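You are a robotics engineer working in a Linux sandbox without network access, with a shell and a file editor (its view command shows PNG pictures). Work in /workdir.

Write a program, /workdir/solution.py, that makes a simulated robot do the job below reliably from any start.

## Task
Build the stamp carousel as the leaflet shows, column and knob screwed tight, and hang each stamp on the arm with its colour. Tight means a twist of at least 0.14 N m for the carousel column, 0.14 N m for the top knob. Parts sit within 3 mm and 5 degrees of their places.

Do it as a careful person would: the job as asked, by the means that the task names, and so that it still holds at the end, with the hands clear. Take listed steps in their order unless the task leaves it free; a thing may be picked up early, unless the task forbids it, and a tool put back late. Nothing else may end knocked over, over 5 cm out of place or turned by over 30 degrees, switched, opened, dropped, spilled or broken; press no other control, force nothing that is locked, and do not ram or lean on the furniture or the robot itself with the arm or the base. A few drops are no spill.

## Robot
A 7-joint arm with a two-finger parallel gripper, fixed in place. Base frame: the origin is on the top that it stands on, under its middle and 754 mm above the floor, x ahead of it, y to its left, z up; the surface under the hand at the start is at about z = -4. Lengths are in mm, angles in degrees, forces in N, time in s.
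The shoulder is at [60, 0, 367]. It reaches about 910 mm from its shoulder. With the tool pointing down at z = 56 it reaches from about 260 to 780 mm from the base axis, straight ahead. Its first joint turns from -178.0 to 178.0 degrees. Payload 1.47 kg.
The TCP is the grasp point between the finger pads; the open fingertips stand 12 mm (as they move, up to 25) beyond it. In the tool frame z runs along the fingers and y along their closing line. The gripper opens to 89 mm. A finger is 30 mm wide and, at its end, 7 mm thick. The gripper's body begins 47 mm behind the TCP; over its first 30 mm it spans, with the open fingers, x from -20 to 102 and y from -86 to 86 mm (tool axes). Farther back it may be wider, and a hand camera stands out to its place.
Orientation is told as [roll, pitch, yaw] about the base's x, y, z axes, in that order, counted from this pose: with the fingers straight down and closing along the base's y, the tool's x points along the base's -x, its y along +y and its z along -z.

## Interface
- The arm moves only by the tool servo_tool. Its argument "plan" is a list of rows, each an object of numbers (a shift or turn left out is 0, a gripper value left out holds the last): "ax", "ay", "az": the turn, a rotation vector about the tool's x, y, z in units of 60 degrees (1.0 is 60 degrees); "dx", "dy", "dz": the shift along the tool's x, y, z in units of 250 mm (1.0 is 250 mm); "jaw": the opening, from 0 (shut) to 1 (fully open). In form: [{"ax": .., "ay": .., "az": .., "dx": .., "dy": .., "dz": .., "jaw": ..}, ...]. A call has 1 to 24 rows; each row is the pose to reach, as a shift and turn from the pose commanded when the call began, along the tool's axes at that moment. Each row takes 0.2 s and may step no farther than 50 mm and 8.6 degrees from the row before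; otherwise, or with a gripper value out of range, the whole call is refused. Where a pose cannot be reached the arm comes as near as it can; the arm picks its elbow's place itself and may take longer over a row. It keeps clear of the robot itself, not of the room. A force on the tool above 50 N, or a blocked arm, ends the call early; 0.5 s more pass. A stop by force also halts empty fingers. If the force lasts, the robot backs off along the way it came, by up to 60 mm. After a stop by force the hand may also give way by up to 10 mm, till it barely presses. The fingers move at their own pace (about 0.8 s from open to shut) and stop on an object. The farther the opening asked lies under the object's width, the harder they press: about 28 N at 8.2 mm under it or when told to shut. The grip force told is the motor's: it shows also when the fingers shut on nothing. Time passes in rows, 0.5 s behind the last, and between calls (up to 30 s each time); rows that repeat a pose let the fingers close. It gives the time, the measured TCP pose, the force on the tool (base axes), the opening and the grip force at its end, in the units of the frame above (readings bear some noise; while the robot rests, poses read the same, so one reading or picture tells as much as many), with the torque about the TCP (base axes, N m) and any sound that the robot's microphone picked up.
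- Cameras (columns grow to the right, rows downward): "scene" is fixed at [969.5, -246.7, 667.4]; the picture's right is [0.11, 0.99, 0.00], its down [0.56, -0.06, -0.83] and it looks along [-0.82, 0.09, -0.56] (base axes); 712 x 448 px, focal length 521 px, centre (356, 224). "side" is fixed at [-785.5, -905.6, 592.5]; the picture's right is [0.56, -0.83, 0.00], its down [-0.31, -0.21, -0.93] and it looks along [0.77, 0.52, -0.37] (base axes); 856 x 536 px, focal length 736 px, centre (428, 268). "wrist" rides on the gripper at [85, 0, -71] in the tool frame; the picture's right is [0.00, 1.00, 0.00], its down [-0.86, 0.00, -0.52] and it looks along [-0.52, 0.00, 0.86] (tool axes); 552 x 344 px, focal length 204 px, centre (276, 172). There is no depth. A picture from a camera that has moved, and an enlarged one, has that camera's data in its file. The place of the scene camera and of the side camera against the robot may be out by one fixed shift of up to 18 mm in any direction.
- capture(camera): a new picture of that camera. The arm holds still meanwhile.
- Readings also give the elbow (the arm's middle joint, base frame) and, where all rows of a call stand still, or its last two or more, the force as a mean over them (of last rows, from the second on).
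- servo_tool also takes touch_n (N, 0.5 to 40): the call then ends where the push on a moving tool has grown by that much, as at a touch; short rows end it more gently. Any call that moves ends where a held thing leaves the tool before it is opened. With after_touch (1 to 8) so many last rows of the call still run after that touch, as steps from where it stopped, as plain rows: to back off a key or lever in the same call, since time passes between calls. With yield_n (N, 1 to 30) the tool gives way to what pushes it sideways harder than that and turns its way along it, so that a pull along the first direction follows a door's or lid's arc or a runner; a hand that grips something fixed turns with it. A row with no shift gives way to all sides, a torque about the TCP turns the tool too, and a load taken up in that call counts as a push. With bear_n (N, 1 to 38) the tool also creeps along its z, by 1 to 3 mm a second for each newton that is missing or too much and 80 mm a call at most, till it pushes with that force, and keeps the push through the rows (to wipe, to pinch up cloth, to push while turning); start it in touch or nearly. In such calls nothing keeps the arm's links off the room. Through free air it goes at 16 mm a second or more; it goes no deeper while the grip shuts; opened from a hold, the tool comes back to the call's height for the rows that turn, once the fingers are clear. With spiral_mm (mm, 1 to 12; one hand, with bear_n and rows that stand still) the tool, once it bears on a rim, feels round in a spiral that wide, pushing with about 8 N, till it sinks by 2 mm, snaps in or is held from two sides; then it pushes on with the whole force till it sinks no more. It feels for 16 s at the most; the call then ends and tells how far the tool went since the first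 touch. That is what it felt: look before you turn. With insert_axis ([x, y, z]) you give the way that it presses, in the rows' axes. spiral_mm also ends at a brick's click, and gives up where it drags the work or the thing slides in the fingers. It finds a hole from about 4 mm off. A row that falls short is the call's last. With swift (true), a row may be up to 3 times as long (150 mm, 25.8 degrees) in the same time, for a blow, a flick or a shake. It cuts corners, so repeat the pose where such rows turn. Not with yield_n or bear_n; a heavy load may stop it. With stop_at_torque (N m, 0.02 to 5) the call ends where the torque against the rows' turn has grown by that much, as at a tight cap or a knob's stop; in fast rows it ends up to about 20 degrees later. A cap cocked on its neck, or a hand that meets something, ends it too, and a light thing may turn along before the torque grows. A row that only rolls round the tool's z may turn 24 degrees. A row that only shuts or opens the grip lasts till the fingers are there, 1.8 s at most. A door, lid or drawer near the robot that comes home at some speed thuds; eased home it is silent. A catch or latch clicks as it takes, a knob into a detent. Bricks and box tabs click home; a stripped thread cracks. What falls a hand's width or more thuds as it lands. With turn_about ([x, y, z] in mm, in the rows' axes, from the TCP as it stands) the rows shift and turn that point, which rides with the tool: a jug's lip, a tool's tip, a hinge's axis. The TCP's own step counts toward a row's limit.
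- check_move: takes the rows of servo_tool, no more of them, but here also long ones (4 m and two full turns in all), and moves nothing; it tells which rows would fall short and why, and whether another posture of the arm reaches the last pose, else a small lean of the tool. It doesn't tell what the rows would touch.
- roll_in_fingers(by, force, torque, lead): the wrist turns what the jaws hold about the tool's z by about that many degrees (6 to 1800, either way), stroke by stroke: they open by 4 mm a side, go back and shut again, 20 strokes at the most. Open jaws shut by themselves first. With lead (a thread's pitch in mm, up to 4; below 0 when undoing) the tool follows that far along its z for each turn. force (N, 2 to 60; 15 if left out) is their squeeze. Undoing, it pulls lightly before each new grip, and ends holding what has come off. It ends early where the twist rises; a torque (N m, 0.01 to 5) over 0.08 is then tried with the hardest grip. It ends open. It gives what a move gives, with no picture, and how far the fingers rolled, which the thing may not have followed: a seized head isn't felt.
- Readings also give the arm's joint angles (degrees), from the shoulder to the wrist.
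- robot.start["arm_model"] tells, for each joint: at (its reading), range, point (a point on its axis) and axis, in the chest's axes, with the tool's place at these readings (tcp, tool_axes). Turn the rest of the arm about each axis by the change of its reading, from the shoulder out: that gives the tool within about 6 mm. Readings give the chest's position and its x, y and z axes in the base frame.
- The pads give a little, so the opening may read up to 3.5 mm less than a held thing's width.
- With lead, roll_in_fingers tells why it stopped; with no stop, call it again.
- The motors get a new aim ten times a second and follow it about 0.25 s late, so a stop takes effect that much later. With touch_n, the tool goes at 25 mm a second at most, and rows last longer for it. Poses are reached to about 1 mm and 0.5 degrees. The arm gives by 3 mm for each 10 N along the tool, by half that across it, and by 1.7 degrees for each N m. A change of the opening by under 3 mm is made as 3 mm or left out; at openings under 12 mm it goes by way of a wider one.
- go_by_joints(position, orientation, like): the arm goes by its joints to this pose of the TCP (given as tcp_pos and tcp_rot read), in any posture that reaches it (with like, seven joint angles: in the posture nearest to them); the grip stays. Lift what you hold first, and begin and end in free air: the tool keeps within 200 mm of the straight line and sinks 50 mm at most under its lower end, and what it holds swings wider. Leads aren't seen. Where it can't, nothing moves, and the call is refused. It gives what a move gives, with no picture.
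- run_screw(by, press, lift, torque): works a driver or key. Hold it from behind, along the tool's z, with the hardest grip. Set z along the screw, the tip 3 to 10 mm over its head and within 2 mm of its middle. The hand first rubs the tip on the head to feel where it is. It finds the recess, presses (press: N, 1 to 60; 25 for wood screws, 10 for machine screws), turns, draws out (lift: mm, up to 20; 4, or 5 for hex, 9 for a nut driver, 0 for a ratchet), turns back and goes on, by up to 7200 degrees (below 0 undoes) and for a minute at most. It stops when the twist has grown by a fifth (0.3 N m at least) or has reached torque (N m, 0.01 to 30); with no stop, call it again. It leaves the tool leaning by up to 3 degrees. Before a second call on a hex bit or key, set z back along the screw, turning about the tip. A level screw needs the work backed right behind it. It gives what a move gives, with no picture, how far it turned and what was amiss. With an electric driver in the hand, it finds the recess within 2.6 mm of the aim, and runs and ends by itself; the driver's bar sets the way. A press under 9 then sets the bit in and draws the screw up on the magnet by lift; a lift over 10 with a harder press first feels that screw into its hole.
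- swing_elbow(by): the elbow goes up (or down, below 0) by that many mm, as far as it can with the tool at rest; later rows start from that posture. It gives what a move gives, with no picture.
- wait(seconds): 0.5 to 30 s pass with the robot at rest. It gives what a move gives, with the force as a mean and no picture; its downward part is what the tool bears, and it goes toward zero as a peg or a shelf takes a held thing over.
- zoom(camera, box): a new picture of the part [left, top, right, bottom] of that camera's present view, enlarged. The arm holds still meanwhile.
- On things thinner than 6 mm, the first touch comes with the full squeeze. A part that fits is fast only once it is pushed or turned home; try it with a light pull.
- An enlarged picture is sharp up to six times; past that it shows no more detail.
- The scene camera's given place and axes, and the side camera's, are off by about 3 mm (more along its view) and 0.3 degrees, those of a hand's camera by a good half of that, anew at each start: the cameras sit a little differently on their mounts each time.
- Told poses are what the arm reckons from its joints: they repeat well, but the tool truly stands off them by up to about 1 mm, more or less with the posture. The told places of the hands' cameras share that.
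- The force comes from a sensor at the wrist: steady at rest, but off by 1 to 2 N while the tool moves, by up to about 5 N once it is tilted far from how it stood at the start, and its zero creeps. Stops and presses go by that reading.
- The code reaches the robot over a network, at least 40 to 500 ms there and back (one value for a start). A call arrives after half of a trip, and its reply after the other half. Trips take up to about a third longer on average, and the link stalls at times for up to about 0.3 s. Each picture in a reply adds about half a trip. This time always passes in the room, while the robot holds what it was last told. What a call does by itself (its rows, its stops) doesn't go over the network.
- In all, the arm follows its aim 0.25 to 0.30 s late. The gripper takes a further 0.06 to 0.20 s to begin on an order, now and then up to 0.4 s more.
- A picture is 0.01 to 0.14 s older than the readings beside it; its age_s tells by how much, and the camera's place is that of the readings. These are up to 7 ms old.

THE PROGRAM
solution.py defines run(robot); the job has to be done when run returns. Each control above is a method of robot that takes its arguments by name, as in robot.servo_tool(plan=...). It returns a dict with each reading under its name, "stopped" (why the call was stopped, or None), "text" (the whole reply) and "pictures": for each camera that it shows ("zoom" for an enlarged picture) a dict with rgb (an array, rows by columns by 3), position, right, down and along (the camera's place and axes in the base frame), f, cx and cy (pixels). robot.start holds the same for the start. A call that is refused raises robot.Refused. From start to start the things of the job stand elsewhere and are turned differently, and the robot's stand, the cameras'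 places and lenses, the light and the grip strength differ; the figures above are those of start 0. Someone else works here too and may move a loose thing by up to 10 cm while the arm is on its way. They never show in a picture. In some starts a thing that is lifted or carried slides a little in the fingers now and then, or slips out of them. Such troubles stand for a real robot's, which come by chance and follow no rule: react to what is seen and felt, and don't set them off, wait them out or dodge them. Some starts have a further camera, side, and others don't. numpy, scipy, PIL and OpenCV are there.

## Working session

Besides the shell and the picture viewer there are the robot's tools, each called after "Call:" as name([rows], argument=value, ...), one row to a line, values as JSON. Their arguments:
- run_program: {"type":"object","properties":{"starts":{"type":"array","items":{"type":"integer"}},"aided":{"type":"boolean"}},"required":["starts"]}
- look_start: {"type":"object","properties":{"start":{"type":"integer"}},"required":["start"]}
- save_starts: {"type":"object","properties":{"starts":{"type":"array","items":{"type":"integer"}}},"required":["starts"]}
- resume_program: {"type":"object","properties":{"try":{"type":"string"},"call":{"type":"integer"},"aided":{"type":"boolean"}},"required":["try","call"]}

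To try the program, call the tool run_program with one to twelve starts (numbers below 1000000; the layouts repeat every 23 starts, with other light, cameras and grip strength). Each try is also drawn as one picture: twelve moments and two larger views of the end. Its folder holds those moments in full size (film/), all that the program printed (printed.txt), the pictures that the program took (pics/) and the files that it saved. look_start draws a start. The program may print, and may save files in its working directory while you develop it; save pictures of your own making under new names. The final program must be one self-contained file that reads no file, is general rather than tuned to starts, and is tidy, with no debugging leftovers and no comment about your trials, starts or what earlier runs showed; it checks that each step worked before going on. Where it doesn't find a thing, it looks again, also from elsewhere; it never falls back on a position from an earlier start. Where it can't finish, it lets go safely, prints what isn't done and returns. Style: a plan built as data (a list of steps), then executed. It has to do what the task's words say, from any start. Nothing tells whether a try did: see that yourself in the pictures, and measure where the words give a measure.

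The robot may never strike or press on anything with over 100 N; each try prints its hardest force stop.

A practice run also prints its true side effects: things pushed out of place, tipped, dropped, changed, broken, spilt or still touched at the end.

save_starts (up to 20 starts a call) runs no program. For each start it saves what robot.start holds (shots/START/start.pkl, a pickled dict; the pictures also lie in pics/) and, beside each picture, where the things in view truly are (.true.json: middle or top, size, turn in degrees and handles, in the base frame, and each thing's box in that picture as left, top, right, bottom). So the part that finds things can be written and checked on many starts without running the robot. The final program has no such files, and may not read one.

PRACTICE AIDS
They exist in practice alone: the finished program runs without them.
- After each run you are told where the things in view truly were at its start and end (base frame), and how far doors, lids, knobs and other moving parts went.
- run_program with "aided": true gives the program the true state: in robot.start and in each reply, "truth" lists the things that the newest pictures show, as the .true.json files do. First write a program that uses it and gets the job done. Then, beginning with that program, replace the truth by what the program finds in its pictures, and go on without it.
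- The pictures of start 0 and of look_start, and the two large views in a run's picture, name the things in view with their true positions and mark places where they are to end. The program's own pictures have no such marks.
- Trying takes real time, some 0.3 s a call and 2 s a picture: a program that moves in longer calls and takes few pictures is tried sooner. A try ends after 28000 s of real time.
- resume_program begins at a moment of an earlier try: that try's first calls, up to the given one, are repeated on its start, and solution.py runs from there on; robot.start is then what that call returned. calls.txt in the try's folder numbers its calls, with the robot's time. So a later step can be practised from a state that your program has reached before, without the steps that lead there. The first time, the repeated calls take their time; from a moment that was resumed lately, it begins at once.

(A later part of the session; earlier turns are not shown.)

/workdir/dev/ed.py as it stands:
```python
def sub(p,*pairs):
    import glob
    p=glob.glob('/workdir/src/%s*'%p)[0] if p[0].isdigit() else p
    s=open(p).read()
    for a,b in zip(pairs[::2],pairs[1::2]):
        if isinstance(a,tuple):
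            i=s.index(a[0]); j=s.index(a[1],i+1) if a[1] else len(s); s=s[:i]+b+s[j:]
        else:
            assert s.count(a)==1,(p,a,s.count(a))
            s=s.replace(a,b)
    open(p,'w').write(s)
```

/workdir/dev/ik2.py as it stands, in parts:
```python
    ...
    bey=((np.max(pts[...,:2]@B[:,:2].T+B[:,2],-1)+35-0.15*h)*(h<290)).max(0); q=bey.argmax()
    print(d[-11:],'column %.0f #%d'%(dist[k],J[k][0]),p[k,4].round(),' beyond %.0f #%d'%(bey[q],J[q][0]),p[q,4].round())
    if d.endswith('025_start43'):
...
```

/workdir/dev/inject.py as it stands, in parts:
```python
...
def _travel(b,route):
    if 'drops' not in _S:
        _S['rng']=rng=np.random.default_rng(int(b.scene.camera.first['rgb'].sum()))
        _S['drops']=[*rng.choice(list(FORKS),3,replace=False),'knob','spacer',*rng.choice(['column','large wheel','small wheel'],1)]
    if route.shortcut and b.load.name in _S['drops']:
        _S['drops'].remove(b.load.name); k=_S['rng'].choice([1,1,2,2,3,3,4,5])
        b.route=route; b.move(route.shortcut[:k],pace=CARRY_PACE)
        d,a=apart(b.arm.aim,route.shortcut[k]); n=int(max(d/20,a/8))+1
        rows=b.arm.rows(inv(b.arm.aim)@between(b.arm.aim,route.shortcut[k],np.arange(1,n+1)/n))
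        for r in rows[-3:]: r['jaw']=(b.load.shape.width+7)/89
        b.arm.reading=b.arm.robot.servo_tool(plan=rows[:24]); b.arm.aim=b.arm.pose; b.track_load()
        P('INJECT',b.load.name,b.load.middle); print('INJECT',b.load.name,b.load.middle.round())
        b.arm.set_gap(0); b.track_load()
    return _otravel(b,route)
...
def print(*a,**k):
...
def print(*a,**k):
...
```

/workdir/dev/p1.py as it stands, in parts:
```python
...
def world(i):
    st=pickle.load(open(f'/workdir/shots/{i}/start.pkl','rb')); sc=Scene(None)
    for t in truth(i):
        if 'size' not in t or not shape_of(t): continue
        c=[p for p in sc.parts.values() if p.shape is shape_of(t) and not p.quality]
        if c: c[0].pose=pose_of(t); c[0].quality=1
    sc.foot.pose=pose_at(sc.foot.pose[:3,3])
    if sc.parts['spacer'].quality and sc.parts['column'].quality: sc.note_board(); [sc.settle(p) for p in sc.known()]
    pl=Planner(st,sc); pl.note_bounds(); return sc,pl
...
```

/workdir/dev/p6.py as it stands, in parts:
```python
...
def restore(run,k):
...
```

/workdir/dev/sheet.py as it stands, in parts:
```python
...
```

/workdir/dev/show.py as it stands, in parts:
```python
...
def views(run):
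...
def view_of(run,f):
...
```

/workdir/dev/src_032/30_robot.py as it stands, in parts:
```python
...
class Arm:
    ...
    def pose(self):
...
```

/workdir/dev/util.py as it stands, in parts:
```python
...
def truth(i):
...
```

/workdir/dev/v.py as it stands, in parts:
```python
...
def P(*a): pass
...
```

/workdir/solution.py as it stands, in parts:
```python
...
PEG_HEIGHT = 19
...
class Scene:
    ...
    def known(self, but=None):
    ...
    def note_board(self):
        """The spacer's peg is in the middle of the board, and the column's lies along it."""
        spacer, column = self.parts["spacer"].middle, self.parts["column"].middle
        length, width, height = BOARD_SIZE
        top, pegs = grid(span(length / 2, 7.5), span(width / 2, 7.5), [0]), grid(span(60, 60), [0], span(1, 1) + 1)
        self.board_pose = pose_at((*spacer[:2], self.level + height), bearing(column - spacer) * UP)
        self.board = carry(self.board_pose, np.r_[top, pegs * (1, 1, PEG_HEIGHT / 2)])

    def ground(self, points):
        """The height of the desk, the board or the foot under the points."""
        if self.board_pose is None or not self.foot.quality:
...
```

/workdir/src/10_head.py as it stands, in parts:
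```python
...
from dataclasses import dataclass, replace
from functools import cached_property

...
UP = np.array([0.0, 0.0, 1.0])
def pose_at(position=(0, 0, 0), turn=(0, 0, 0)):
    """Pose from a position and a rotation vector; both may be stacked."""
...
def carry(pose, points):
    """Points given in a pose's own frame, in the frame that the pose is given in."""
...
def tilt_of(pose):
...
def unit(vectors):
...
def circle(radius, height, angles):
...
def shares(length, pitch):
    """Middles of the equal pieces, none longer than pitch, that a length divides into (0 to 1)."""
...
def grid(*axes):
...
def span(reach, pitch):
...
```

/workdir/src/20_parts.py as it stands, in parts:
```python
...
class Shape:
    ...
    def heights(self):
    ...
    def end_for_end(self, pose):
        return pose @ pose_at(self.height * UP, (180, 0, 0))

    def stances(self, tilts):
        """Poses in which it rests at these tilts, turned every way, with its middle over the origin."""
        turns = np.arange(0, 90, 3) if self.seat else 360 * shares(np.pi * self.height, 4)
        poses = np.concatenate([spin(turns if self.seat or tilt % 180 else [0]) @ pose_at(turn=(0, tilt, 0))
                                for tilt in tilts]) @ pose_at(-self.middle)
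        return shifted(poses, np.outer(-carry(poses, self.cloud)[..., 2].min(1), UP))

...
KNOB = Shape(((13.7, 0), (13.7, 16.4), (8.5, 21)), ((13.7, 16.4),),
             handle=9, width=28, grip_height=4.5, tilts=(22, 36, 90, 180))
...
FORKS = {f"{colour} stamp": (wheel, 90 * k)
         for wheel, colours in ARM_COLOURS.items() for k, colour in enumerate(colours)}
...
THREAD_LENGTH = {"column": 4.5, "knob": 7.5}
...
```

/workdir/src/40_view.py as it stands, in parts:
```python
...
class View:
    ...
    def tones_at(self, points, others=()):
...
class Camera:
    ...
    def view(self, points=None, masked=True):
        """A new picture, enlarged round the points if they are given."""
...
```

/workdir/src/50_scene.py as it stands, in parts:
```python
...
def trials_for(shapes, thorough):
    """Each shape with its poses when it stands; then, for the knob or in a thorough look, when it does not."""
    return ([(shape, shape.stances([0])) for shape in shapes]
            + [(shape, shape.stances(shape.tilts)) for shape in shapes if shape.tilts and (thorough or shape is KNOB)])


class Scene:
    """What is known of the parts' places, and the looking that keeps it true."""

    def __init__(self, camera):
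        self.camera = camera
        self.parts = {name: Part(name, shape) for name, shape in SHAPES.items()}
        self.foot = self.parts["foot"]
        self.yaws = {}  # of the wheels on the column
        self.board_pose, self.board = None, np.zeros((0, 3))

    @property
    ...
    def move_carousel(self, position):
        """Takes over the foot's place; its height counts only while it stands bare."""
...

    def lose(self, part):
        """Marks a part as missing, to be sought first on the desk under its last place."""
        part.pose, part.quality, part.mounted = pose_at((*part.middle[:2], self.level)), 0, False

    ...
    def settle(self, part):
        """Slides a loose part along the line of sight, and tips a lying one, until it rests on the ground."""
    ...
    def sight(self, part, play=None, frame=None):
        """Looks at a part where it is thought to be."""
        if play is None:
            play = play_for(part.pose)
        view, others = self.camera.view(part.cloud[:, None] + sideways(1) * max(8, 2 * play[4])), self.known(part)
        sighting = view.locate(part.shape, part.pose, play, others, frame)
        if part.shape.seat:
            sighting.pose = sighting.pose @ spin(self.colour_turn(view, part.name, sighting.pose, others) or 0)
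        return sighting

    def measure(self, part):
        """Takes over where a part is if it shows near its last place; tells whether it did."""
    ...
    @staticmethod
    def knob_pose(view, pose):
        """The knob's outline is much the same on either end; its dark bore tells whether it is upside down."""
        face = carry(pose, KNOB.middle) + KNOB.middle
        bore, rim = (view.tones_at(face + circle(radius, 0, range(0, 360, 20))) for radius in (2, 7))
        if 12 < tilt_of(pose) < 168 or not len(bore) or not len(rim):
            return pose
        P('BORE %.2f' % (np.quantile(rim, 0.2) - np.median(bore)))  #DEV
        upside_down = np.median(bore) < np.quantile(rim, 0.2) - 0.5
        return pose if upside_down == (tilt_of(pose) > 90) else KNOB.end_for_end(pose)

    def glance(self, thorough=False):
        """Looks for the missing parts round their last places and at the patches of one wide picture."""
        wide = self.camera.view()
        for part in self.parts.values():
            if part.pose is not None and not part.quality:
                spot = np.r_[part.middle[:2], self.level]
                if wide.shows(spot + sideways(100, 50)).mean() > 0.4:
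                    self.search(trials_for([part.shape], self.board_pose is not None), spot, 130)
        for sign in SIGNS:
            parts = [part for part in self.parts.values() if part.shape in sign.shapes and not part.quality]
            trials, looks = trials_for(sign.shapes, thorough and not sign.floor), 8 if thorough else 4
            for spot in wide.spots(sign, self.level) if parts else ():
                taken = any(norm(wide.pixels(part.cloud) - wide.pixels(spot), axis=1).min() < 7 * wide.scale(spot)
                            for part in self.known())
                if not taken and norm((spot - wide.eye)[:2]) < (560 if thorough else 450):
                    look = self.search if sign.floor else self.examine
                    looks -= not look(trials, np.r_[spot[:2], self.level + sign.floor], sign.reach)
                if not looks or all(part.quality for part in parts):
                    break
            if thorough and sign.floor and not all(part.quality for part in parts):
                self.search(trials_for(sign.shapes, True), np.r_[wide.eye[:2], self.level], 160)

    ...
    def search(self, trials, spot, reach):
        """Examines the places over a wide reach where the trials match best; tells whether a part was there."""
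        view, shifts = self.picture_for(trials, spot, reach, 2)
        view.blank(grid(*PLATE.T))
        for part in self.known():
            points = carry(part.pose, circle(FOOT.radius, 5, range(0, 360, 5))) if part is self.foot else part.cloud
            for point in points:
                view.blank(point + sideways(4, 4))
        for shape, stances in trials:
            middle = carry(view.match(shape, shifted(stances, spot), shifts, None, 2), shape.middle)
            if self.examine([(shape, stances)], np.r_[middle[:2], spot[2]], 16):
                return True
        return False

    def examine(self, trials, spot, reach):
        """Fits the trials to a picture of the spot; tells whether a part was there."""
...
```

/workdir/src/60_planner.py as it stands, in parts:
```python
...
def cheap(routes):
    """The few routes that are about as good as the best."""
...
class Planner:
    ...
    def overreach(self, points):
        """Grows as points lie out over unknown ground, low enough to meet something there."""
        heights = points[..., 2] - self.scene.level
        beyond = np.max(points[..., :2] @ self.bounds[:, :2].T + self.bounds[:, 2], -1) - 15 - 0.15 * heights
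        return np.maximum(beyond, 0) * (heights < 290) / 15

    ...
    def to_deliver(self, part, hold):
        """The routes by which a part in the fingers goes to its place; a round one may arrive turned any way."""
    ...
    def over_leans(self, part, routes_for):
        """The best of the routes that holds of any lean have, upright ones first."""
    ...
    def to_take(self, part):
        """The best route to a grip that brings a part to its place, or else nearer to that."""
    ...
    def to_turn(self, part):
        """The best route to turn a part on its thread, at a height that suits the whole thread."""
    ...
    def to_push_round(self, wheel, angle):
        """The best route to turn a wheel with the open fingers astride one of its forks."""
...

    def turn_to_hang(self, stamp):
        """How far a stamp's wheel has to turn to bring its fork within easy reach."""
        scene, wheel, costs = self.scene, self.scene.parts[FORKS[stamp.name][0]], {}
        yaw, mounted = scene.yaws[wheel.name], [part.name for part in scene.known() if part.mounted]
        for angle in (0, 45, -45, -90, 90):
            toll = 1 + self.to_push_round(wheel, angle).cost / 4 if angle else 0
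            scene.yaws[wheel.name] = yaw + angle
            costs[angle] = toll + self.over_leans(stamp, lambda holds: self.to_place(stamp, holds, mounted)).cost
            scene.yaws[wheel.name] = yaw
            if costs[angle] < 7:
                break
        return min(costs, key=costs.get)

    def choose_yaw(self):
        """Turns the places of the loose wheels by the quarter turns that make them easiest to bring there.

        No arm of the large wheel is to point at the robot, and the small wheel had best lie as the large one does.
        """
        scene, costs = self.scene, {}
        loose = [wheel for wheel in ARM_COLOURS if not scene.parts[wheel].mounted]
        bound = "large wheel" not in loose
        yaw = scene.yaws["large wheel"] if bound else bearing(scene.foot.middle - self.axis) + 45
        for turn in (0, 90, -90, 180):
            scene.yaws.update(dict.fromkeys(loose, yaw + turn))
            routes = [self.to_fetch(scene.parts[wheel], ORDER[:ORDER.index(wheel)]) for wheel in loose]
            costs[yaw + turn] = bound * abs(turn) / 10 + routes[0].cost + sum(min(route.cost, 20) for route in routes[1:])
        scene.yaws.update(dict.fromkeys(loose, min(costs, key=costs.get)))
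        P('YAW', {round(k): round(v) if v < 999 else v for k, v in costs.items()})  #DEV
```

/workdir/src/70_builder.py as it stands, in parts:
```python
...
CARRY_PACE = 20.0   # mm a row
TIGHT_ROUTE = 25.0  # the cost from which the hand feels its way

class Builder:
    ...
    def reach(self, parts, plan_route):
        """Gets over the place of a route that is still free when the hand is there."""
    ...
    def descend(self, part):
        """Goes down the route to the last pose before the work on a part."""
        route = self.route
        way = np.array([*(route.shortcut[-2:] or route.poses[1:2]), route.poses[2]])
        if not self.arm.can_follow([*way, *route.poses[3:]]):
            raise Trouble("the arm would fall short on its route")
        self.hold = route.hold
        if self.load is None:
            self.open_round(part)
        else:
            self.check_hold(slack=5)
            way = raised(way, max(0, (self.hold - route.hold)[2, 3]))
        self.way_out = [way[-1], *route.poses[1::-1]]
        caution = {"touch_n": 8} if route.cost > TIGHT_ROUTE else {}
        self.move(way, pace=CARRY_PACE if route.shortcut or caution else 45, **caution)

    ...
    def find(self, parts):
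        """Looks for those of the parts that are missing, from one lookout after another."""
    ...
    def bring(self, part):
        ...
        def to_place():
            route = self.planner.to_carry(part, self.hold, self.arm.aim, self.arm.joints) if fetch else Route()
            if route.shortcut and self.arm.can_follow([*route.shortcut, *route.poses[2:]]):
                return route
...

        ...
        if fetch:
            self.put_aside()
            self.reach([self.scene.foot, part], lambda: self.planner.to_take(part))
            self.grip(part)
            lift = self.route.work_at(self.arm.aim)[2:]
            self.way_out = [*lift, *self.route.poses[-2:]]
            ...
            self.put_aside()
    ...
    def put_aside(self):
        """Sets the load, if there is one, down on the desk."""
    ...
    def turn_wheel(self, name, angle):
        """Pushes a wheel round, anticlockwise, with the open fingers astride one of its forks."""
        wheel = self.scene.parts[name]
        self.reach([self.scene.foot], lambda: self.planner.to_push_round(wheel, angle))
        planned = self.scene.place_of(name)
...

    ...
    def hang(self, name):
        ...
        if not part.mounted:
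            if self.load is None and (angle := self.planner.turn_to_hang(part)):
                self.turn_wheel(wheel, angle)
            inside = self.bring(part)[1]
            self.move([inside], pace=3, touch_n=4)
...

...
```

View /workdir/dev/a.png

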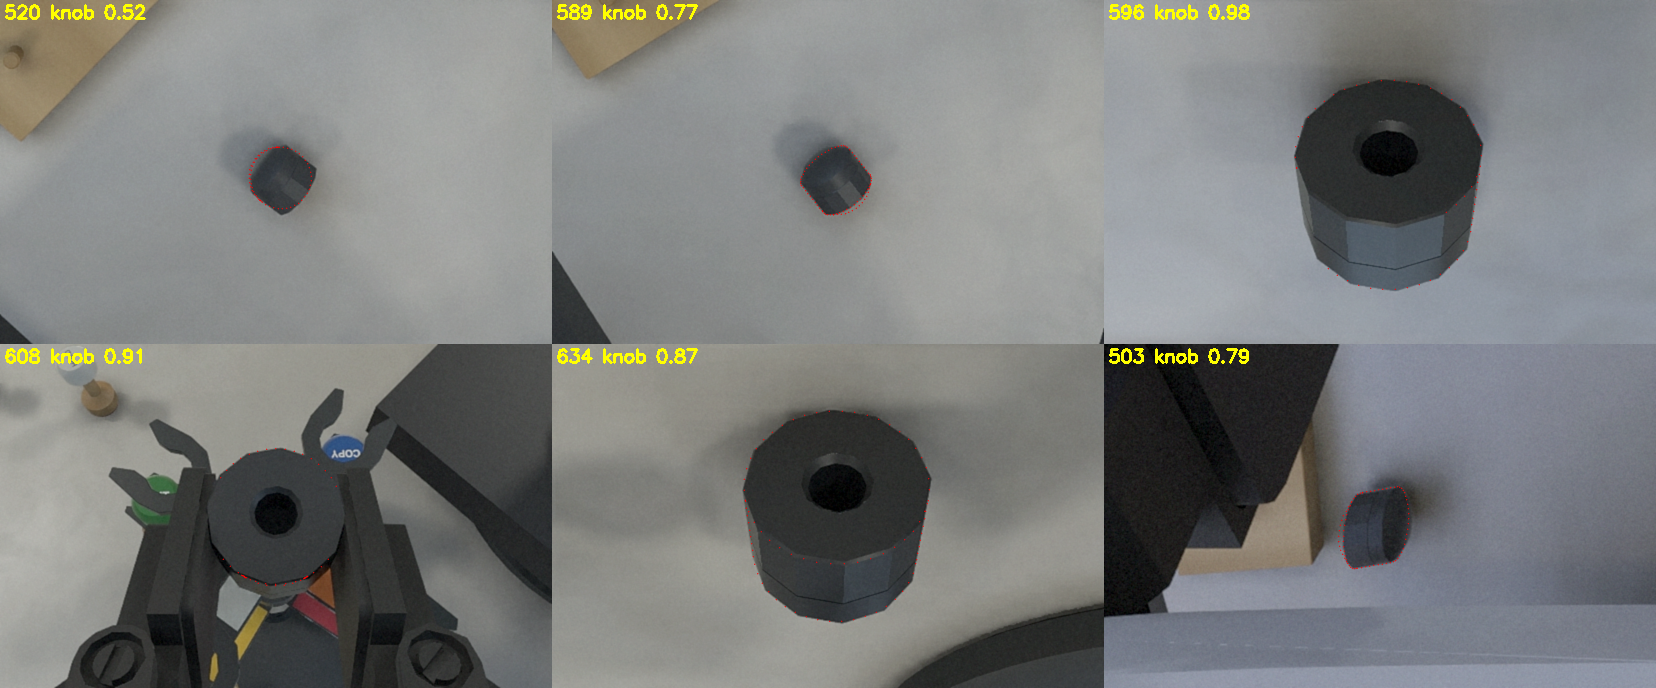

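```bash
cd /workdir/dev && python - <<'E'
from ed import sub
sub('20','360 * shares(np.pi * self.height, 4)','360 * shares(max(self.height, 60), 1.25)',
'''        return pose @ pose_at(self.height * UP, (180, 0, 0))''','''        """The pose in which its widest stretch lies the other way round."""
        return pose @ pose_at(self.heights[self.radii == self.radius].sum() * UP, (180, 0, 0))''')
sub('50',('    return ([(shape, shape.stances([0]))','\n\nclass Scene'),'''    fallen = [(shape, tilt) for shape in shapes for tilt in shape.tilts if thorough or shape is KNOB]
    return [(shape, shape.stances([tilt])) for shape, tilt in [(shape, 0) for shape in shapes] + fallen]
''',
'if self.examine([(shape, stances)], np','if self.examine(trials, np',
'''others) or 0)
''','''others) or 0)
        elif part.shape is KNOB and not part.mounted:
            sighting.pose = self.knob_pose(view, sighting.pose)
''',
('    def knob_pose','    def glance'),'''    def knob_pose(view, pose):
        """The knob's outline is much the same from either end; its dark bore tells which one faces the camera."""
        facing = unit(carry(inv(pose), view.eye) - KNOB.middle)[2]
        face = pose @ pose_at(KNOB.heights[int(facing > 0)] * UP)
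        bore, rim = (view.tones_at(carry(face, circle(radius, 0, range(0, 360, 20)))) for radius in (1.5, 8))
        if abs(facing) < 0.6 or not len(bore) or not len(rim):
            return pose
        darkness = np.quantile(rim, 0.2) - np.median(bore)
        P('BORE %.2f %.2f' % (facing, darkness)) if facing < 0 or darkness > 0.2 else 0  #DEV
        return KNOB.end_for_end(pose) if (darkness > 0.45 if facing > 0 else darkness < 0.1) else pose

''')
sub('60',('    def turn_to_hang','    def choose_yaw'),'''    def best_turn(self, name, route_for, enough):
        """How far a wheel on the column has to turn for a route to be easy enough."""
        scene, costs, yaw = self.scene, {}, self.scene.yaws[name]
        for angle in (0, 45, -45, -90, 90):
            toll = 1 + self.to_push_round(scene.parts[name], angle).cost / 4 if angle else 0
            scene.set_yaw(name, yaw + angle)
            costs[angle] = toll + route_for().cost
            scene.set_yaw(name, yaw)
            if costs[angle] < enough:
                break
        return min(costs, key=costs.get)

    def turn_to_hang(self, stamp):
        """The turn that brings a stamp's fork within reach."""
        return self.best_turn(FORKS[stamp.name][0], lambda: self.over_leans(stamp, partial(self.to_place, stamp)), 7)

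    def turn_to_free(self, part):
        """The turn of the large wheel that makes room over a part that has fallen beside the foot."""
        if not self.scene.parts["large wheel"].mounted or norm((part.middle - self.scene.foot.middle)[:2]) > 115:
            return 0
        return self.best_turn("large wheel", lambda: self.to_take(part), 40)

''')
sub('10','import cached_property','import cached_property, partial')
sub('50','''    def lose(self''','''    def set_yaw(self, wheel, yaw):
        self.yaws[wheel] = yaw
        self.move_carousel(self.foot.pose[:3, 3])

    def lose(self''')
sub('70','''            self.put_aside()
            self.reach([self.scene.foot, part]''','''            self.put_aside()
            self.find([self.scene.foot, part])
            self.turn_wheel("large wheel", self.planner.turn_to_free(part))
            self.reach([self.scene.foot, part]''',
'''        wheel = self.scene.parts[name]
''','''        if not angle:
            return
        wheel = self.scene.parts[name]
''',
'''            if self.load is None and (angle := self.planner.turn_to_hang(part)):
                self.turn_wheel(wheel, angle)
''','''            if self.load is None:
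                self.find([self.scene.foot, part])
                self.turn_wheel(wheel, self.planner.turn_to_hang(part))
''')
E
cat > h2.py <<'E'
from show import *
import v as V, collections
out=collections.defaultdict(list)
for run in sorted(glob.glob('/workdir/runs/029_*')+glob.glob('/workdir/runs/03[0-4]_*')):
    for f in views(run):
        if f[1]=='knob' and f[10]>0.6:
            v=view_of(run,f); pose=f[9]
            facing = unit(carry(inv(pose), v.eye) - KNOB.middle)[2]
            face = pose @ pose_at(KNOB.heights[int(facing > 0)] * UP)
            bore, rim = (v.tones_at(carry(face, circle(radius, 0, range(0, 360, 20)))) for radius in (1.5, 8))
            if abs(facing)>.6 and len(bore) and len(rim): out[run[-12:] if run[-12:] in('034_start154','032_start130') else 'rest'].append(np.quantile(rim, 0.2) - np.median(bore))
for k,v in out.items(): print(k,len(v),np.sort(v)[-14:] if k=='rest' else np.sort(v))
E
python h2.py; cd ..; ./ll 034_start157 "INJECT large" 40 135 "examine|go_by|q 0.[0-4]|wait|stamp|STEP|ENTER|gap (0|8)" | head -16
```

```text
rest 261 [0.04 0.05 0.05 0.05 0.05 0.05 0.05 0.06 0.06 0.06 0.06 0.07 0.08 0.1 ]
032_start130 9 [-0.47 -0.4  -0.34 -0.04 -0.    0.02  0.03  0.04  1.24]
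034_start154 39 [-0.45 -0.42 -0.34 -0.32 -0.21 -0.13 -0.08 -0.07 -0.04 -0.03  0.    0.03  0.48  0.54  0.6   0.61  0.62  0.62  0.65  0.79  0.8   0.82  0.83  0.89  0.91  0.91  0.91  0.91
  0.92  0.93  0.94  0.94  0.95  0.95  0.97  0.97  1.07  1.13  1.17]
INJECT large wheel [300.96 -15.14 204.16]
TROUBLE the large wheel slipped out of the fingers
fit #172 large wheel q 0.97 [304 -4.3 -8. ] tilt 0.5 yaw 1.2 E [-2.4 -0.3 -2. ] tt 0 ty -179.0
YAW {9: 14,99: 12,-81: 13,189: 12}
route large wheel cost 13 lean 30 [-27. -12. 25. 126. 2. 96. -6.]
fit #174 spacer q 0.90 [278 147 8.7] tilt 0.1 yaw 0.0 E [-0.1 -1.9 2.7] tt 0
#176 [338,-4.6,341] F [0.43,0.64,-0.21] gap 38 
#177 [315,-4.0,87] F [0.6,0.7,-0.2] gap 38 
fit #178 large wheel q 0.94 [304 -3.7 -7.5] tilt 0.3 yaw -178 E [-2.1 0.3 -1.5] tt 0 ty -179.0
#179 [315,-4.0,53] F [0.5,0.8,-0.4] gap 38 {t6} STOP row 10: touch
TROUBLE row 10: touch
YAW {9: 14,99: 12,-81: 13,189: 12}
route large wheel cost 13 lean 30 [-0. -11. 0. 126. -1. 96. -1.]
#180 [338,-3.4,342] F [0.2,0.5,-0.1] gap 38 
fit #183 spacer q 0.89 [278 147 8.1] tilt 0.2 yaw 0.0 E [-0.3 -1.8 2.1] tt 0
#185 [339,-4.2,342] F [0.16,0.82,-0.14] gap 38 
```

```bash
cd /workdir/dev && sed -i 's/darkness > 0.45 if/darkness > 0.35 if/' ../src/50_scene.py && cat p5.py; python - <<'E'
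from util import truth
import collections
c=collections.Counter()
for i in range(23):
    for t in truth(i): c[t['name']]+=1
print(c); print([t for t in truth(19) if 'leaflet' in t['name']])
E
```

```text
from p1 import *
for i in map(int,sys.argv[1:]):
    sc,pl=world(i); t0=time.time(); d=sc.foot.middle-pl.axis
    sc.yaws=dict.fromkeys(ARM_COLOURS,bearing(d)+45); both=all(sc.parts[w].quality for w in ARM_COLOURS)
    row=[]
    for n in ORDER:
        p=sc.parts[n]
        if p.quality:
            if p.shape.seat and both: pl.choose_yaw()
            if n=='small wheel' and abs(wrapped(np.ptp(list(sc.yaws.values()))))>1: row.append('OFF')
            if n in FORKS and (a:=pl.turn_to_hang(p)):
                w=FORKS[n][0]; row.append('<%d:%.0f>'%(a,pl.to_push_round(sc.parts[w],a).cost)); sc.yaws[w]+=a
                if w=='large wheel': sc.yaws['small wheel']+=a
                sc.move_carousel(sc.foot.pose[:3,3])
            r=pl.to_fetch(p)
            if r.cost<99:
                r2=pl.to_fetch_for_shortcut(p,r)
                j=r2.joints[None].copy()
                for g in r2.poses[1:-2]: j,_=pl.chain.advance(g[None],j)
                c=pl.to_carry(p,r2.hold,r2.poses[-3],j[0])
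                row.append(n[:2]+':'+''.join('%d'%((s[2,3]-c.hold[2,3]-sc.level-20)/35) for s in c.shortcut)+('(%.0f/%.0f)'%(r.cost,c.cost) if r.cost>9 else ''))
            else: row.append(n[:3]+' XX')
        p.quality=1; p.mounted=True; p.pose=sc.place_of(n)
        if n in THREAD_LENGTH: row.append('T%.0f'%pl.to_turn(p).cost)
    print(i,'r%.0f'%(norm(d[:2])),' '.join(row),'%.0fs'%(time.time()-t0),flush=True)
Counter({'round stamp': 184, 'carousel foot': 23, 'spacer tube': 23, 'large wheel': 23, 'small wheel': 23, 'carousel column': 23, 'top knob': 23, 'neighbouring cable flap': 16, 'leaflet': 10, 'peg board': 5})
[]
```

```bash
cd /workdir/dev && python - <<'E'
from p1 import *
for i in range(23):
    T=[t for t in truth(i) if 'leaflet' in t['name']]
    if not T: continue
    t=T[0]; sc,pl=world(i); s=t['size']
    pts=carry(pose_at(t['centre'],t['yaw']*UP),grid(span(s[0]/2,s[0]/20),span(s[1]/2,s[1]/4),[0]))
    print(i,s,'beyond %.0f'%np.max(pts[:,:2]@pl.bounds[:,:2].T+pl.bounds[:,2],-1).min(),end='; ')
E
```

```text
Traceback (most recent call last):
  File "<stdin>", line 5, in <module>
  File "/workdir/dev/p1.py", line 11, in world
    if sc.parts['spacer'].quality and sc.parts['column'].quality: sc.note_board(); [sc.settle(p) for p in sc.known()]
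                                                                                    ~~~~~~~~~^^^
  File "sol", line 932, in settle
TypeError: unsupported operand type(s) for -: 'float' and 'NoneType'
```

```bash
cd /workdir/dev && sed -i 's/c\[0\].quality=1$/c[0].quality=1; c[0].seen_from=c[0].middle+400*UP/' p1.py && python - <<'E'
from p1 import *
for i in range(23):
    T=[t for t in truth(i) if 'leaflet' in t['name']]
    if not T: continue
    t=T[0]; sc,pl=world(i); s=t['size']
    pts=carry(pose_at(t['centre'],t['yaw']*UP),grid(span(s[0]/2,s[0]/20),span(s[1]/2,s[1]/4),[0]))
    print(i,s,'beyond %.0f'%np.max(pts[:,:2]@pl.bounds[:,:2].T+pl.bounds[:,2],-1).min(),end='; ')
E
```

```text
1 [420.0, 193.0, 265.0] beyond 66; 2 [420.0, 193.0, 265.0] beyond 39; 6 [420.0, 193.0, 265.0] beyond -5; 9 [420.0, 193.0, 265.0] beyond 0; 10 [420.0, 193.0, 265.0] beyond 12; 11 [420.0, 193.0, 265.0] beyond 40; 12 [420.0, 193.0, 265.0] beyond 42; 14 [420.0, 193.0, 265.0] beyond 39; 16 [420.0, 193.0, 265.0] beyond 12; 18 [420.0, 193.0, 265.0] beyond 23; 
```

```bash
cd /workdir/dev && python - <<'E'
from ed import sub
sub('60',''' - 15 - 0.15 * heights
        return np.maximum(beyond, 0) * (heights < 290) / 15''','''
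        risk = np.maximum((beyond - 15 - 0.15 * heights) / 15, (beyond - 10 - 0.5 * heights) / 5)
        return np.maximum(risk, 0) * (heights < 290)''')
sub('70','TIGHT_ROUTE = 25.0','TIGHT_ROUTE = 16.0')
sub('/workdir/dev/p5.py',"row.append(n[:2]+':'+''.join('%d'%((s[2,3]-c.hold[2,3]-sc.level-20)/35) for s in c.shortcut)+('(%.0f/%.0f)'%(r.cost,c.cost) if r.cost>9 else ''))","row+=[n[:2]+'(%.0f/%.0f)'%(r.cost,c.cost)]*int(r.cost>11 or not c.shortcut)",
"if n in THREAD_LENGTH: row.append('T%.0f'%pl.to_turn(p).cost)","if n in THREAD_LENGTH and (c:=pl.to_turn(p).cost)>8: row.append('T%.0f'%c)")
E
(timeout 560 python p5.py 0 2 4 6 8 10 12 14 16 18 20 22 > a.txt & timeout 560 python p5.py 1 3 5 7 9 11 13 15 17 19 21 > b.txt; wait); sort -n a.txt b.txt
```

```text
0 r230  62s
1 r260  66s
2 r231 la(22/9) kn(25/8) 71s
3 r257  60s
4 r338  60s
5 r386  49s
6 r265  51s
7 r250 <45:1> kn(3/inf) 62s
8 r292 la(19/7) 50s
9 r423  59s
10 r182 la(15/5) <45:1> <-45:1> 135s
11 r248 kno XX 86s
12 r229 la(6/inf) 90s
13 r308  78s
15 r281 la(18/7) 80s
```

```bash
cd /workdir/dev && cat > q3.py <<'E'
from p6 import *
import v as V
for run in sorted(glob.glob('/workdir/runs/029_*')+glob.glob('/workdir/runs/03[01]_*'))[int(sys.argv[1])::2]:
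    row=[]
    for k,n in ((3,'large wheel'),(9,'small wheel'),(10,'knob')):
        try: sc,pl=restore(run.split('/')[-1],k)
        except: continue
        r=pl.to_take(sc.parts[n]); old=[l.split('cost ')[1].split()[0] for l in open(run+'/log.txt') if 'route '+n in l]
        if abs(r.cost-float(old[0]))>3 or not cheap(pl.to_deliver(sc.parts[n],r.hold)): row.append('%s %s>%.0f %s'%(n[:2],old[0],r.cost,r.cost<999 and len(cheap(pl.to_deliver(sc.parts[n],r.hold)))))
    print(run[-3:],*row,end='; ',flush=True)
E
(timeout 570 python q3.py 0 > a.txt & timeout 570 python q3.py 1 > b.txt; wait); cat a.txt b.txt
```

```text
100; 102; 106; 110; 104; 107; 111; 113; 117; 120; 130; 138; 148; 101; 103; 108; 114; 105; 109 kn 11.4>inf False; 112; 115; 119; 122; 132; 140; 150; 
```

```bash
cd /workdir/dev && grep -E "knob|TROUBLE" ../runs/030_start109/log.txt | sed 's/  */ /g' | cut -c1-110 | sed -n '1,16p'; python - <<'E'
from p6 import *
sc,pl=restore('030_start109',10); p=sc.parts['knob']; print(p.pose[:3,3],tilt_of(p.pose),sc.level); p.seen_from=p.middle+400*UP; sc.settle(p); print(p.pose[:3,3],pl.to_take(p).cost)
sc,pl=world(11); p=sc.parts['knob']; print(p.pose[:3,3],sc.level,carry(inv(sc.board_pose),p.middle),[t for t in truth(11) if 'knob' in t['name']])
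E
```

```text
 42 examine knob [ 103. -438. -4.]
 43 fit #20 knob q 0.43 [ 105.3 -432.6 -4.2] tilt 0.0 yaw 0.0 
 44 fit #20 knob q 0.46 [ 106.2 -439.7 0.3] tilt 19.1 yaw 94.5 
 66 examine knob [300. -76. -10.]
 67 fit #29 knob q 0.33 [299.4 -82.2 -10.3] tilt 0.0 yaw 0.0 
 69 fit #29 knob q 0.49 [299.2 -87.4 3.2] tilt 88.8 yaw 96.2 
 69 examine knob [294. -14. -10.]
 69 fit #30 knob q 0.39 [293.1 -0.5 -9.8] tilt 0.0 yaw -0.0 
 71 fit #30 knob q 0.59 [293.5 3. 2.9] tilt 88.7 yaw -92.6 
 94 examine knob [235. -15. -10.]
 94 fit #38 knob q 0.35 [228.9 -16.2 -11.1] tilt 0.0 yaw 0.0 
 95 fit #38 knob q 0.50 [235.1 -25.1 3.8] tilt 91.6 yaw 93.9 
 95 examine knob [291. 53. -10.]
 96 fit #39 knob q 0.42 [289.9 59.8 -8.9] tilt 0.0 yaw -0.0 
 97 fit #39 knob q 0.57 [288.4 60.7 -5. ] tilt 29.5 yaw -52.3 
 97 examine knob [360. 1. -10.]
[477.69  84.69  -8.87] 0.0266704154935392 -8.866529123839173
[477.69  84.69   3.13] 11.636703494287431
[288. 214. -10.] -10.0 [ 15.83 -42.04  -1.5 ] [{'name': 'top knob', 'centre': [288.0, 214.0, 7.0], 'size': [28.0, 28.0, 21.0], 'yaw': 100.0, 'tilt': 35, 'foot_top_z': [-12.0, 25.0]}]
```

```bash
cd /workdir/dev && python - <<'E'
from ed import sub
sub('50','''pegs * (1, 1, PEG_HEIGHT / 2)])
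''','''pegs * (1, 1, PEG_HEIGHT / 2)])
        for part in self.known():
            self.settle(part)
''')
sub('/workdir/dev/inject.py','list(FORKS),3,','list(FORKS),2,')
E
cd .. && ./mk && cat dev/inject.py >> solution.py
```

```text
(no output)
```

Call:
run_program(starts=[154,158,159,160,163,172], aided=true)

```text
start 154: the program ran to its end; ended at 1343 s after 719 calls; force stops 0; side effects: none; picture: runs/035_start154/film.png
truly, at the start (base frame, mm): carousel foot middle [234.0, -108.0, 6.0], turned -74.0 degrees; spacer tube middle [264.0, 269.0, 40.0], turned -88.0 degrees; round stamp middle [42.0, -236.0, 25.0], turned 29.0 degrees; round stamp middle [390.0, -456.0, 25.0], turned -122.0 degrees; round stamp middle [9.0, -374.0, 25.0], turned -114.0 degrees; round stamp middle [281.0, -506.0, 25.0], turned 157.0 degrees; large wheel middle [252.0, 113.0, 3.0], turned -65.0 degrees; round stamp middle [142.0, -307.0, 25.0], turned 74.0 degrees; round stamp middle [399.0, -80.0, 25.0], turned 5.0 degrees; round stamp middle [287.0, -370.0, 25.0], turned 0.0 degrees; round stamp middle [227.0, -296.0, 25.0], turned -103.0 degrees; small wheel middle [341.0, -270.0, 3.0], turned -3.0 degrees; carousel column middle [204.0, 267.0, 104.0], turned -88.0 degrees; top knob middle [237.0, 324.0, 2.0], turned 83.0 degrees; leaflet middle [501.0, 167.0, 124.0], turned -88.0 degrees
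truly, at the end (base frame, mm): carousel foot middle [234.0, -109.0, 6.0], turned -75.0 degrees; spacer tube middle [234.0, -108.0, 145.0], turned -104.0 degrees; round stamp middle [220.0, -45.0, 78.0], turned 131.0 degrees; round stamp middle [172.0, -123.0, 78.0], turned -44.0 degrees; round stamp middle [250.0, -171.0, 78.0], turned -130.0 degrees; round stamp middle [297.0, -94.0, 78.0], turned 110.0 degrees; large wheel middle [234.0, -108.0, 98.0], turned 103.0 degrees; round stamp middle [142.0, -307.0, 25.0], turned 74.0 degrees; round stamp middle [399.0, -80.0, 25.0], turned 5.0 degrees; round stamp middle [287.0, -370.0, 25.0], turned 0.0 degrees; round stamp middle [227.0, -296.0, 25.0], turned -103.0 degrees; small wheel middle [299.0, -168.0, 3.0], turned 69.0 degrees; carousel column middle [234.0, -109.0, 112.0], turned 55.0 degrees; top knob middle [237.0, 324.0, 2.0], turned 83.0 degrees
truly, parts that move: neighbouring cable flap turns from 0 (shut) to 105 (open) degrees: 96.6 at the start, 96.6 to 96.6 on the way, 96.6 at the end
hang the yellow stamp - the yellow stamp is not where it was
INJECT green stamp [  52. -346.   49.]
INJECT spacer [256. 205.  98.]
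slide on the spacer - stopped in row 9: the force on the tool changed by as much as was aske
slide on the spacer - stopped in row 12: the force on the tool changed by as much as was ask
INJECT small wheel [ 270. -161.  272.]
slide on the small wheel - not found: small wheel
slide on the small wheel - not found
Stopped: not found.

start 158: the program ran to its end; ended at 888 s after 614 calls; force stops 0; side effects: none; picture: runs/035_start158/film.png
truly, at the start (base frame, mm): carousel foot middle [311.0, -25.0, 8.0], turned -87.0 degrees; spacer tube middle [276.0, 335.0, 42.0], turned -86.0 degrees; round stamp middle [397.0, -396.0, 27.0], turned -77.0 degrees; round stamp middle [216.0, -251.0, 27.0], turned -146.0 degrees; round stamp middle [8.0, -222.0, 27.0], turned -39.0 degrees; round stamp middle [321.0, -345.0, 27.0], turned -117.0 degrees; large wheel middle [235.0, 170.0, 5.0], turned -66.0 degrees; round stamp middle [288.0, -239.0, 27.0], turned -36.0 degrees; round stamp middle [425.0, -58.0, 27.0], turned 131.0 degrees; round stamp middle [222.0, -152.0, 27.0], turned 27.0 degrees; round stamp middle [83.0, -321.0, 27.0], turned 158.0 degrees; small wheel middle [406.0, -200.0, 5.0], turned 79.0 degrees; carousel column middle [216.0, 331.0, 106.0], turned -86.0 degrees; top knob middle [281.0, 395.0, 4.0], turned -6.0 degrees; neighbouring cable flap middle [614.0, -231.0, 32.0], turned to 100.0 degrees (shut 0.0, open 105.0); leaflet middle [503.0, 251.0, 126.0], turned -88.0 degrees
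truly, at the end (base frame, mm): carousel foot middle [311.0, -26.0, 8.0], turned -89.0 degrees; spacer tube middle [264.0, 182.0, 2.0], turned -158.0 degrees; round stamp middle [272.0, 26.0, 79.0], turned -86.0 degrees; round stamp middle [259.0, -64.0, 80.0], turned -149.0 degrees; round stamp middle [350.0, -77.0, 80.0], turned 11.0 degrees; round stamp middle [362.0, 14.0, 80.0], turned 143.0 degrees; large wheel middle [311.0, -25.0, 100.0], turned 127.0 degrees; round stamp middle [288.0, -239.0, 27.0], turned -36.0 degrees; round stamp middle [425.0, -58.0, 27.0], turned 131.0 degrees; round stamp middle [222.0, -152.0, 27.0], turned 27.0 degrees; round stamp middle [83.0, -321.0, 27.0], turned 158.0 degrees; small wheel middle [406.0, -200.0, 5.0], turned 79.0 degrees; carousel column middle [311.0, -26.0, 114.0], turned 61.0 degrees; top knob middle [281.0, 395.0, 4.0], turned -6.0 degrees
truly, parts that move: neighbouring cable flap turns from 0 (shut) to 105 (open) degrees: 100 at the start, 100 to 100 on the way, 100 at the end
slide on the large wheel - the arm would fall short on its route
INJECT large wheel [258. 104.  64.]
INJECT spacer [304.  35. 276.]
slide on the spacer - not found: spacer
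slide on the spacer - not found
Stopped: not found.

start 159: the program ran to its end; ended at 1117 s after 673 calls; force stops 0; side effects: none; picture: runs/035_start159/film.png
truly, at the start (base frame, mm): carousel foot middle [209.0, -215.0, 13.0], turned -101.0 degrees; spacer tube middle [248.0, 160.0, 47.0], turned -84.0 degrees; round stamp middle [196.0, -669.0, 32.0], turned -18.0 degrees; round stamp middle [157.0, -489.0, 32.0], turned -1.0 degrees; round stamp middle [2.0, -418.0, 32.0], turned 25.0 degrees; round stamp middle [275.0, -580.0, 32.0], turned 48.0 degrees; large wheel middle [236.0, -17.0, 10.0], turned -78.0 degrees; round stamp middle [113.0, -650.0, 32.0], turned -121.0 degrees; round stamp middle [-8.0, -318.0, 32.0], turned -147.0 degrees; round stamp middle [39.0, -544.0, 32.0], turned -83.0 degrees; round stamp middle [342.0, -176.0, 32.0], turned -170.0 degrees; small wheel middle [242.0, -374.0, 10.0], turned -13.0 degrees; carousel column middle [189.0, 154.0, 111.0], turned -84.0 degrees; top knob middle [249.0, 212.0, 9.0], turned 144.0 degrees; neighbouring cable flap middle [488.0, -489.0, 38.0], turned to 96.0 degrees (shut 0.0, open 105.0)
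truly, at the end (base frame, mm): carousel foot middle [210.0, -217.0, 13.0], turned -101.0 degrees; spacer tube middle [209.0, -217.0, 152.0], turned 111.0 degrees; round stamp middle [272.0, -231.0, 85.0], turned 118.0 degrees; round stamp middle [224.0, -154.0, 85.0], turned 95.0 degrees; round stamp middle [147.0, -203.0, 85.0], turned -87.0 degrees; round stamp middle [195.0, -280.0, 85.0], turned -161.0 degrees; large wheel middle [210.0, -217.0, 105.0], turned -13.0 degrees; round stamp middle [249.0, -227.0, 179.0], turned 163.0 degrees; round stamp middle [219.0, -178.0, 179.0], turned 122.0 degrees; round stamp middle [171.0, -207.0, 179.0], turned -134.0 degrees; round stamp middle [200.0, -256.0, 179.0], turned 132.0 degrees; small wheel middle [210.0, -217.0, 199.0], turned -14.0 degrees; carousel column middle [210.0, -217.0, 119.0], turned 41.0 degrees; top knob middle [210.0, -217.0, 222.0], turned -136.0 degrees
truly, parts that move: neighbouring cable flap turns from 0 (shut) to 105 (open) degrees: 96 at the start, 96 to 96 on the way, 96 at the end
INJECT large wheel [232. -50.  34.]
hang the yellow stamp - the yellow stamp is not where it was
INJECT green stamp [  19. -380.   56.]
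INJECT blue stamp [ 170. -425.   56.]

start 160: the program ran to its end; ended at 1494 s after 947 calls; force stops 0; side effects: none; picture: runs/035_start160/film.png
truly, at the start (base frame, mm): carousel foot middle [259.0, -29.0, 7.0], turned -95.0 degrees; spacer tube middle [292.0, 320.0, 41.0], turned -95.0 degrees; round stamp middle [-9.0, -168.0, 26.0], turned -91.0 degrees; round stamp middle [351.0, -148.0, 26.0], turned 87.0 degrees; round stamp middle [260.0, -518.0, 26.0], turned 131.0 degrees; round stamp middle [189.0, -145.0, 26.0], turned -85.0 degrees; large wheel middle [267.0, 162.0, 4.0], turned -70.0 degrees; round stamp middle [126.0, -204.0, 26.0], turned -79.0 degrees; round stamp middle [141.0, -322.0, 26.0], turned 102.0 degrees; round stamp middle [145.0, -456.0, 26.0], turned 39.0 degrees; round stamp middle [328.0, -468.0, 26.0], turned 22.0 degrees; small wheel middle [331.0, -317.0, 4.0], turned -30.0 degrees; carousel column middle [232.0, 326.0, 105.0], turned -95.0 degrees; top knob middle [286.0, 380.0, 3.0], turned -168.0 degrees; neighbouring cable flap middle [527.0, -293.0, 32.0], turned to 88.3 degrees (shut 0.0, open 105.0)
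truly, at the end (base frame, mm): carousel foot middle [256.0, -30.0, 7.0], turned -105.0 degrees; spacer tube middle [257.0, -29.0, 146.0], turned 25.0 degrees; round stamp middle [229.0, 28.0, 79.0], turned 32.0 degrees; round stamp middle [198.0, -58.0, 79.0], turned 130.0 degrees; round stamp middle [285.0, -87.0, 79.0], turned 25.0 degrees; round stamp middle [316.0, 0.0, 79.0], turned 29.0 degrees; large wheel middle [257.0, -29.0, 99.0], turned 116.0 degrees; round stamp middle [238.0, 7.0, 173.0], turned 57.0 degrees; round stamp middle [221.0, -48.0, 173.0], turned -170.0 degrees; round stamp middle [275.0, -66.0, 173.0], turned -35.0 degrees; round stamp middle [293.0, -12.0, 173.0], turned 77.0 degrees; small wheel middle [257.0, -30.0, 193.0], turned 117.0 degrees; carousel column middle [256.0, -30.0, 113.0], turned 81.0 degrees; top knob middle [256.0, -30.0, 216.0], turned -94.0 degrees
truly, parts that move: neighbouring cable flap turns from 0 (shut) to 105 (open) degrees: 88.3 at the start, 88.3 to 88.3 on the way, 88.3 at the end
INJECT large wheel [263. 125.  63.]
INJECT yellow stamp [316.   2. 296.]
hang the yellow stamp - the yellow stamp does not show in its place
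INJECT spacer [285. 260. 100.]
slide on the spacer - the spacer is not where it was
INJECT knob [269. 107. 202.]
INJECT orange stamp [191. -45. 260.]
hang the orange stamp - the orange stamp cannot go to its place as it was held

start 163: the program ran to its end; ended at 1014 s after 560 calls; force stops 0; side effects: none; picture: runs/035_start163/film.png
truly, at the start (base frame, mm): carousel foot middle [269.0, -98.0, 12.0], turned -85.0 degrees; spacer tube middle [168.0, 275.0, 46.0], turned -83.0 degrees; round stamp middle [210.0, -593.0, 31.0], turned 99.0 degrees; round stamp middle [169.0, -210.0, 31.0], turned -121.0 degrees; round stamp middle [82.0, -272.0, 31.0], turned -162.0 degrees; round stamp middle [267.0, -599.0, 31.0], turned -163.0 degrees; large wheel middle [216.0, 121.0, 9.0], turned -73.0 degrees; round stamp middle [237.0, -340.0, 31.0], turned -100.0 degrees; round stamp middle [386.0, -164.0, 31.0], turned -99.0 degrees; round stamp middle [309.0, -417.0, 31.0], turned 173.0 degrees; round stamp middle [319.0, -477.0, 31.0], turned 119.0 degrees; small wheel middle [351.0, -279.0, 9.0], turned -179.0 degrees; carousel column middle [108.0, 267.0, 110.0], turned -83.0 degrees; top knob middle [57.0, 285.0, 8.0], turned -37.0 degrees; leaflet middle [479.0, 163.0, 130.0], turned -85.0 degrees; peg board middle [168.0, 275.0, 13.0], turned -83.0 degrees
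truly, at the end (base frame, mm): carousel foot middle [269.0, -100.0, 12.0], turned -83.0 degrees; spacer tube middle [269.0, -100.0, 151.0], turned -55.0 degrees; round stamp middle [294.0, -159.0, 84.0], turned -4.0 degrees; round stamp middle [328.0, -75.0, 84.0], turned -160.0 degrees; round stamp middle [244.0, -40.0, 84.0], turned -38.0 degrees; round stamp middle [210.0, -125.0, 84.0], turned -33.0 degrees; large wheel middle [269.0, -100.0, 104.0], turned -67.0 degrees; round stamp middle [237.0, -340.0, 31.0], turned -100.0 degrees; round stamp middle [386.0, -164.0, 31.0], turned -99.0 degrees; round stamp middle [309.0, -417.0, 31.0], turned 173.0 degrees; round stamp middle [319.0, -477.0, 31.0], turned 119.0 degrees; small wheel middle [405.0, -273.0, 9.0], turned -159.0 degrees; carousel column middle [269.0, -100.0, 118.0], turned -57.0 degrees; top knob middle [57.0, 285.0, 8.0], turned -37.0 degrees
truly, parts that move: neighbouring cable flap turns from 0 (shut) to 105 (open) degrees: 90.8 at the start, 90.8 to 90.8 on the way, 90.8 at the end
INJECT small wheel [ 309. -188.  172.]
slide on the small wheel - not found: small wheel
slide on the small wheel - not found
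Stopped: not found.

start 172: the program ran to its end; ended at 1064 s after 520 calls; force stops 0; side effects: none; picture: runs/035_start172/film.png
truly, at the start (base frame, mm): carousel foot middle [203.0, -202.0, 4.0], turned -99.0 degrees; spacer tube middle [301.0, 171.0, 38.0], turned -95.0 degrees; round stamp middle [337.0, -199.0, 24.0], turned 151.0 degrees; round stamp middle [159.0, -544.0, 24.0], turned 29.0 degrees; round stamp middle [147.0, -349.0, 24.0], turned -52.0 degrees; round stamp middle [134.0, -634.0, 24.0], turned -118.0 degrees; large wheel middle [244.0, -1.0, 1.0], turned 148.0 degrees; round stamp middle [88.0, -558.0, 24.0], turned -151.0 degrees; round stamp middle [217.0, -621.0, 24.0], turned 166.0 degrees; round stamp middle [256.0, -532.0, 24.0], turned -80.0 degrees; round stamp middle [165.0, -409.0, 24.0], turned 82.0 degrees; small wheel middle [304.0, -428.0, 1.0], turned -101.0 degrees; carousel column middle [241.0, 176.0, 102.0], turned -95.0 degrees; top knob middle [288.0, 214.0, 7.0], turned 100.0 degrees; neighbouring cable flap middle [509.0, -494.0, 29.0], turned to 100.0 degrees (shut 0.0, open 105.0)
truly, at the end (base frame, mm): carousel foot middle [203.0, -203.0, 4.0], turned -100.0 degrees; spacer tube middle [211.0, -110.0, 6.0], turned 38.0 degrees; round stamp middle [265.0, -221.0, 76.0], turned -99.0 degrees; round stamp middle [222.0, -139.0, 76.0], turned -156.0 degrees; round stamp middle [142.0, -185.0, 76.0], turned -115.0 degrees; round stamp middle [185.0, -266.0, 76.0], turned 40.0 degrees; large wheel middle [204.0, -203.0, 96.0], turned -16.0 degrees; round stamp middle [88.0, -558.0, 24.0], turned -151.0 degrees; round stamp middle [217.0, -621.0, 24.0], turned 166.0 degrees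; round stamp middle [256.0, -532.0, 24.0], turned -80.0 degrees; round stamp middle [165.0, -409.0, 24.0], turned 82.0 degrees; small wheel middle [304.0, -428.0, 1.0], turned -101.0 degrees; carousel column middle [203.0, -203.0, 110.0], turned 32.0 degrees; top knob middle [288.0, 214.0, 7.0], turned 102.0 degrees; leaflet middle [522.0, -11.0, 123.0], turned -99.0 degrees; peg board middle [301.0, 171.0, 6.0], turned -95.0 degrees
truly, parts that move: neighbouring cable flap turns from 0 (shut) to 105 (open) degrees: 100 at the start, 100 to 100 on the way, 100 at the end
INJECT yellow stamp [ 151. -524.  117.]
hang the yellow stamp - the yellow stamp cannot go to its place as it was held
hang the green stamp - the green stamp was off its seat
INJECT blue stamp [ 169. -469.  117.]
hang the blue stamp - the blue stamp cannot go to its place as it was held
hang the blue stamp - the blue stamp was off its seat
INJECT spacer [ 219. -141.  273.]
slide on the spacer - the arm would fall short on its route
Stopped: the arm would fall short on its route.
```

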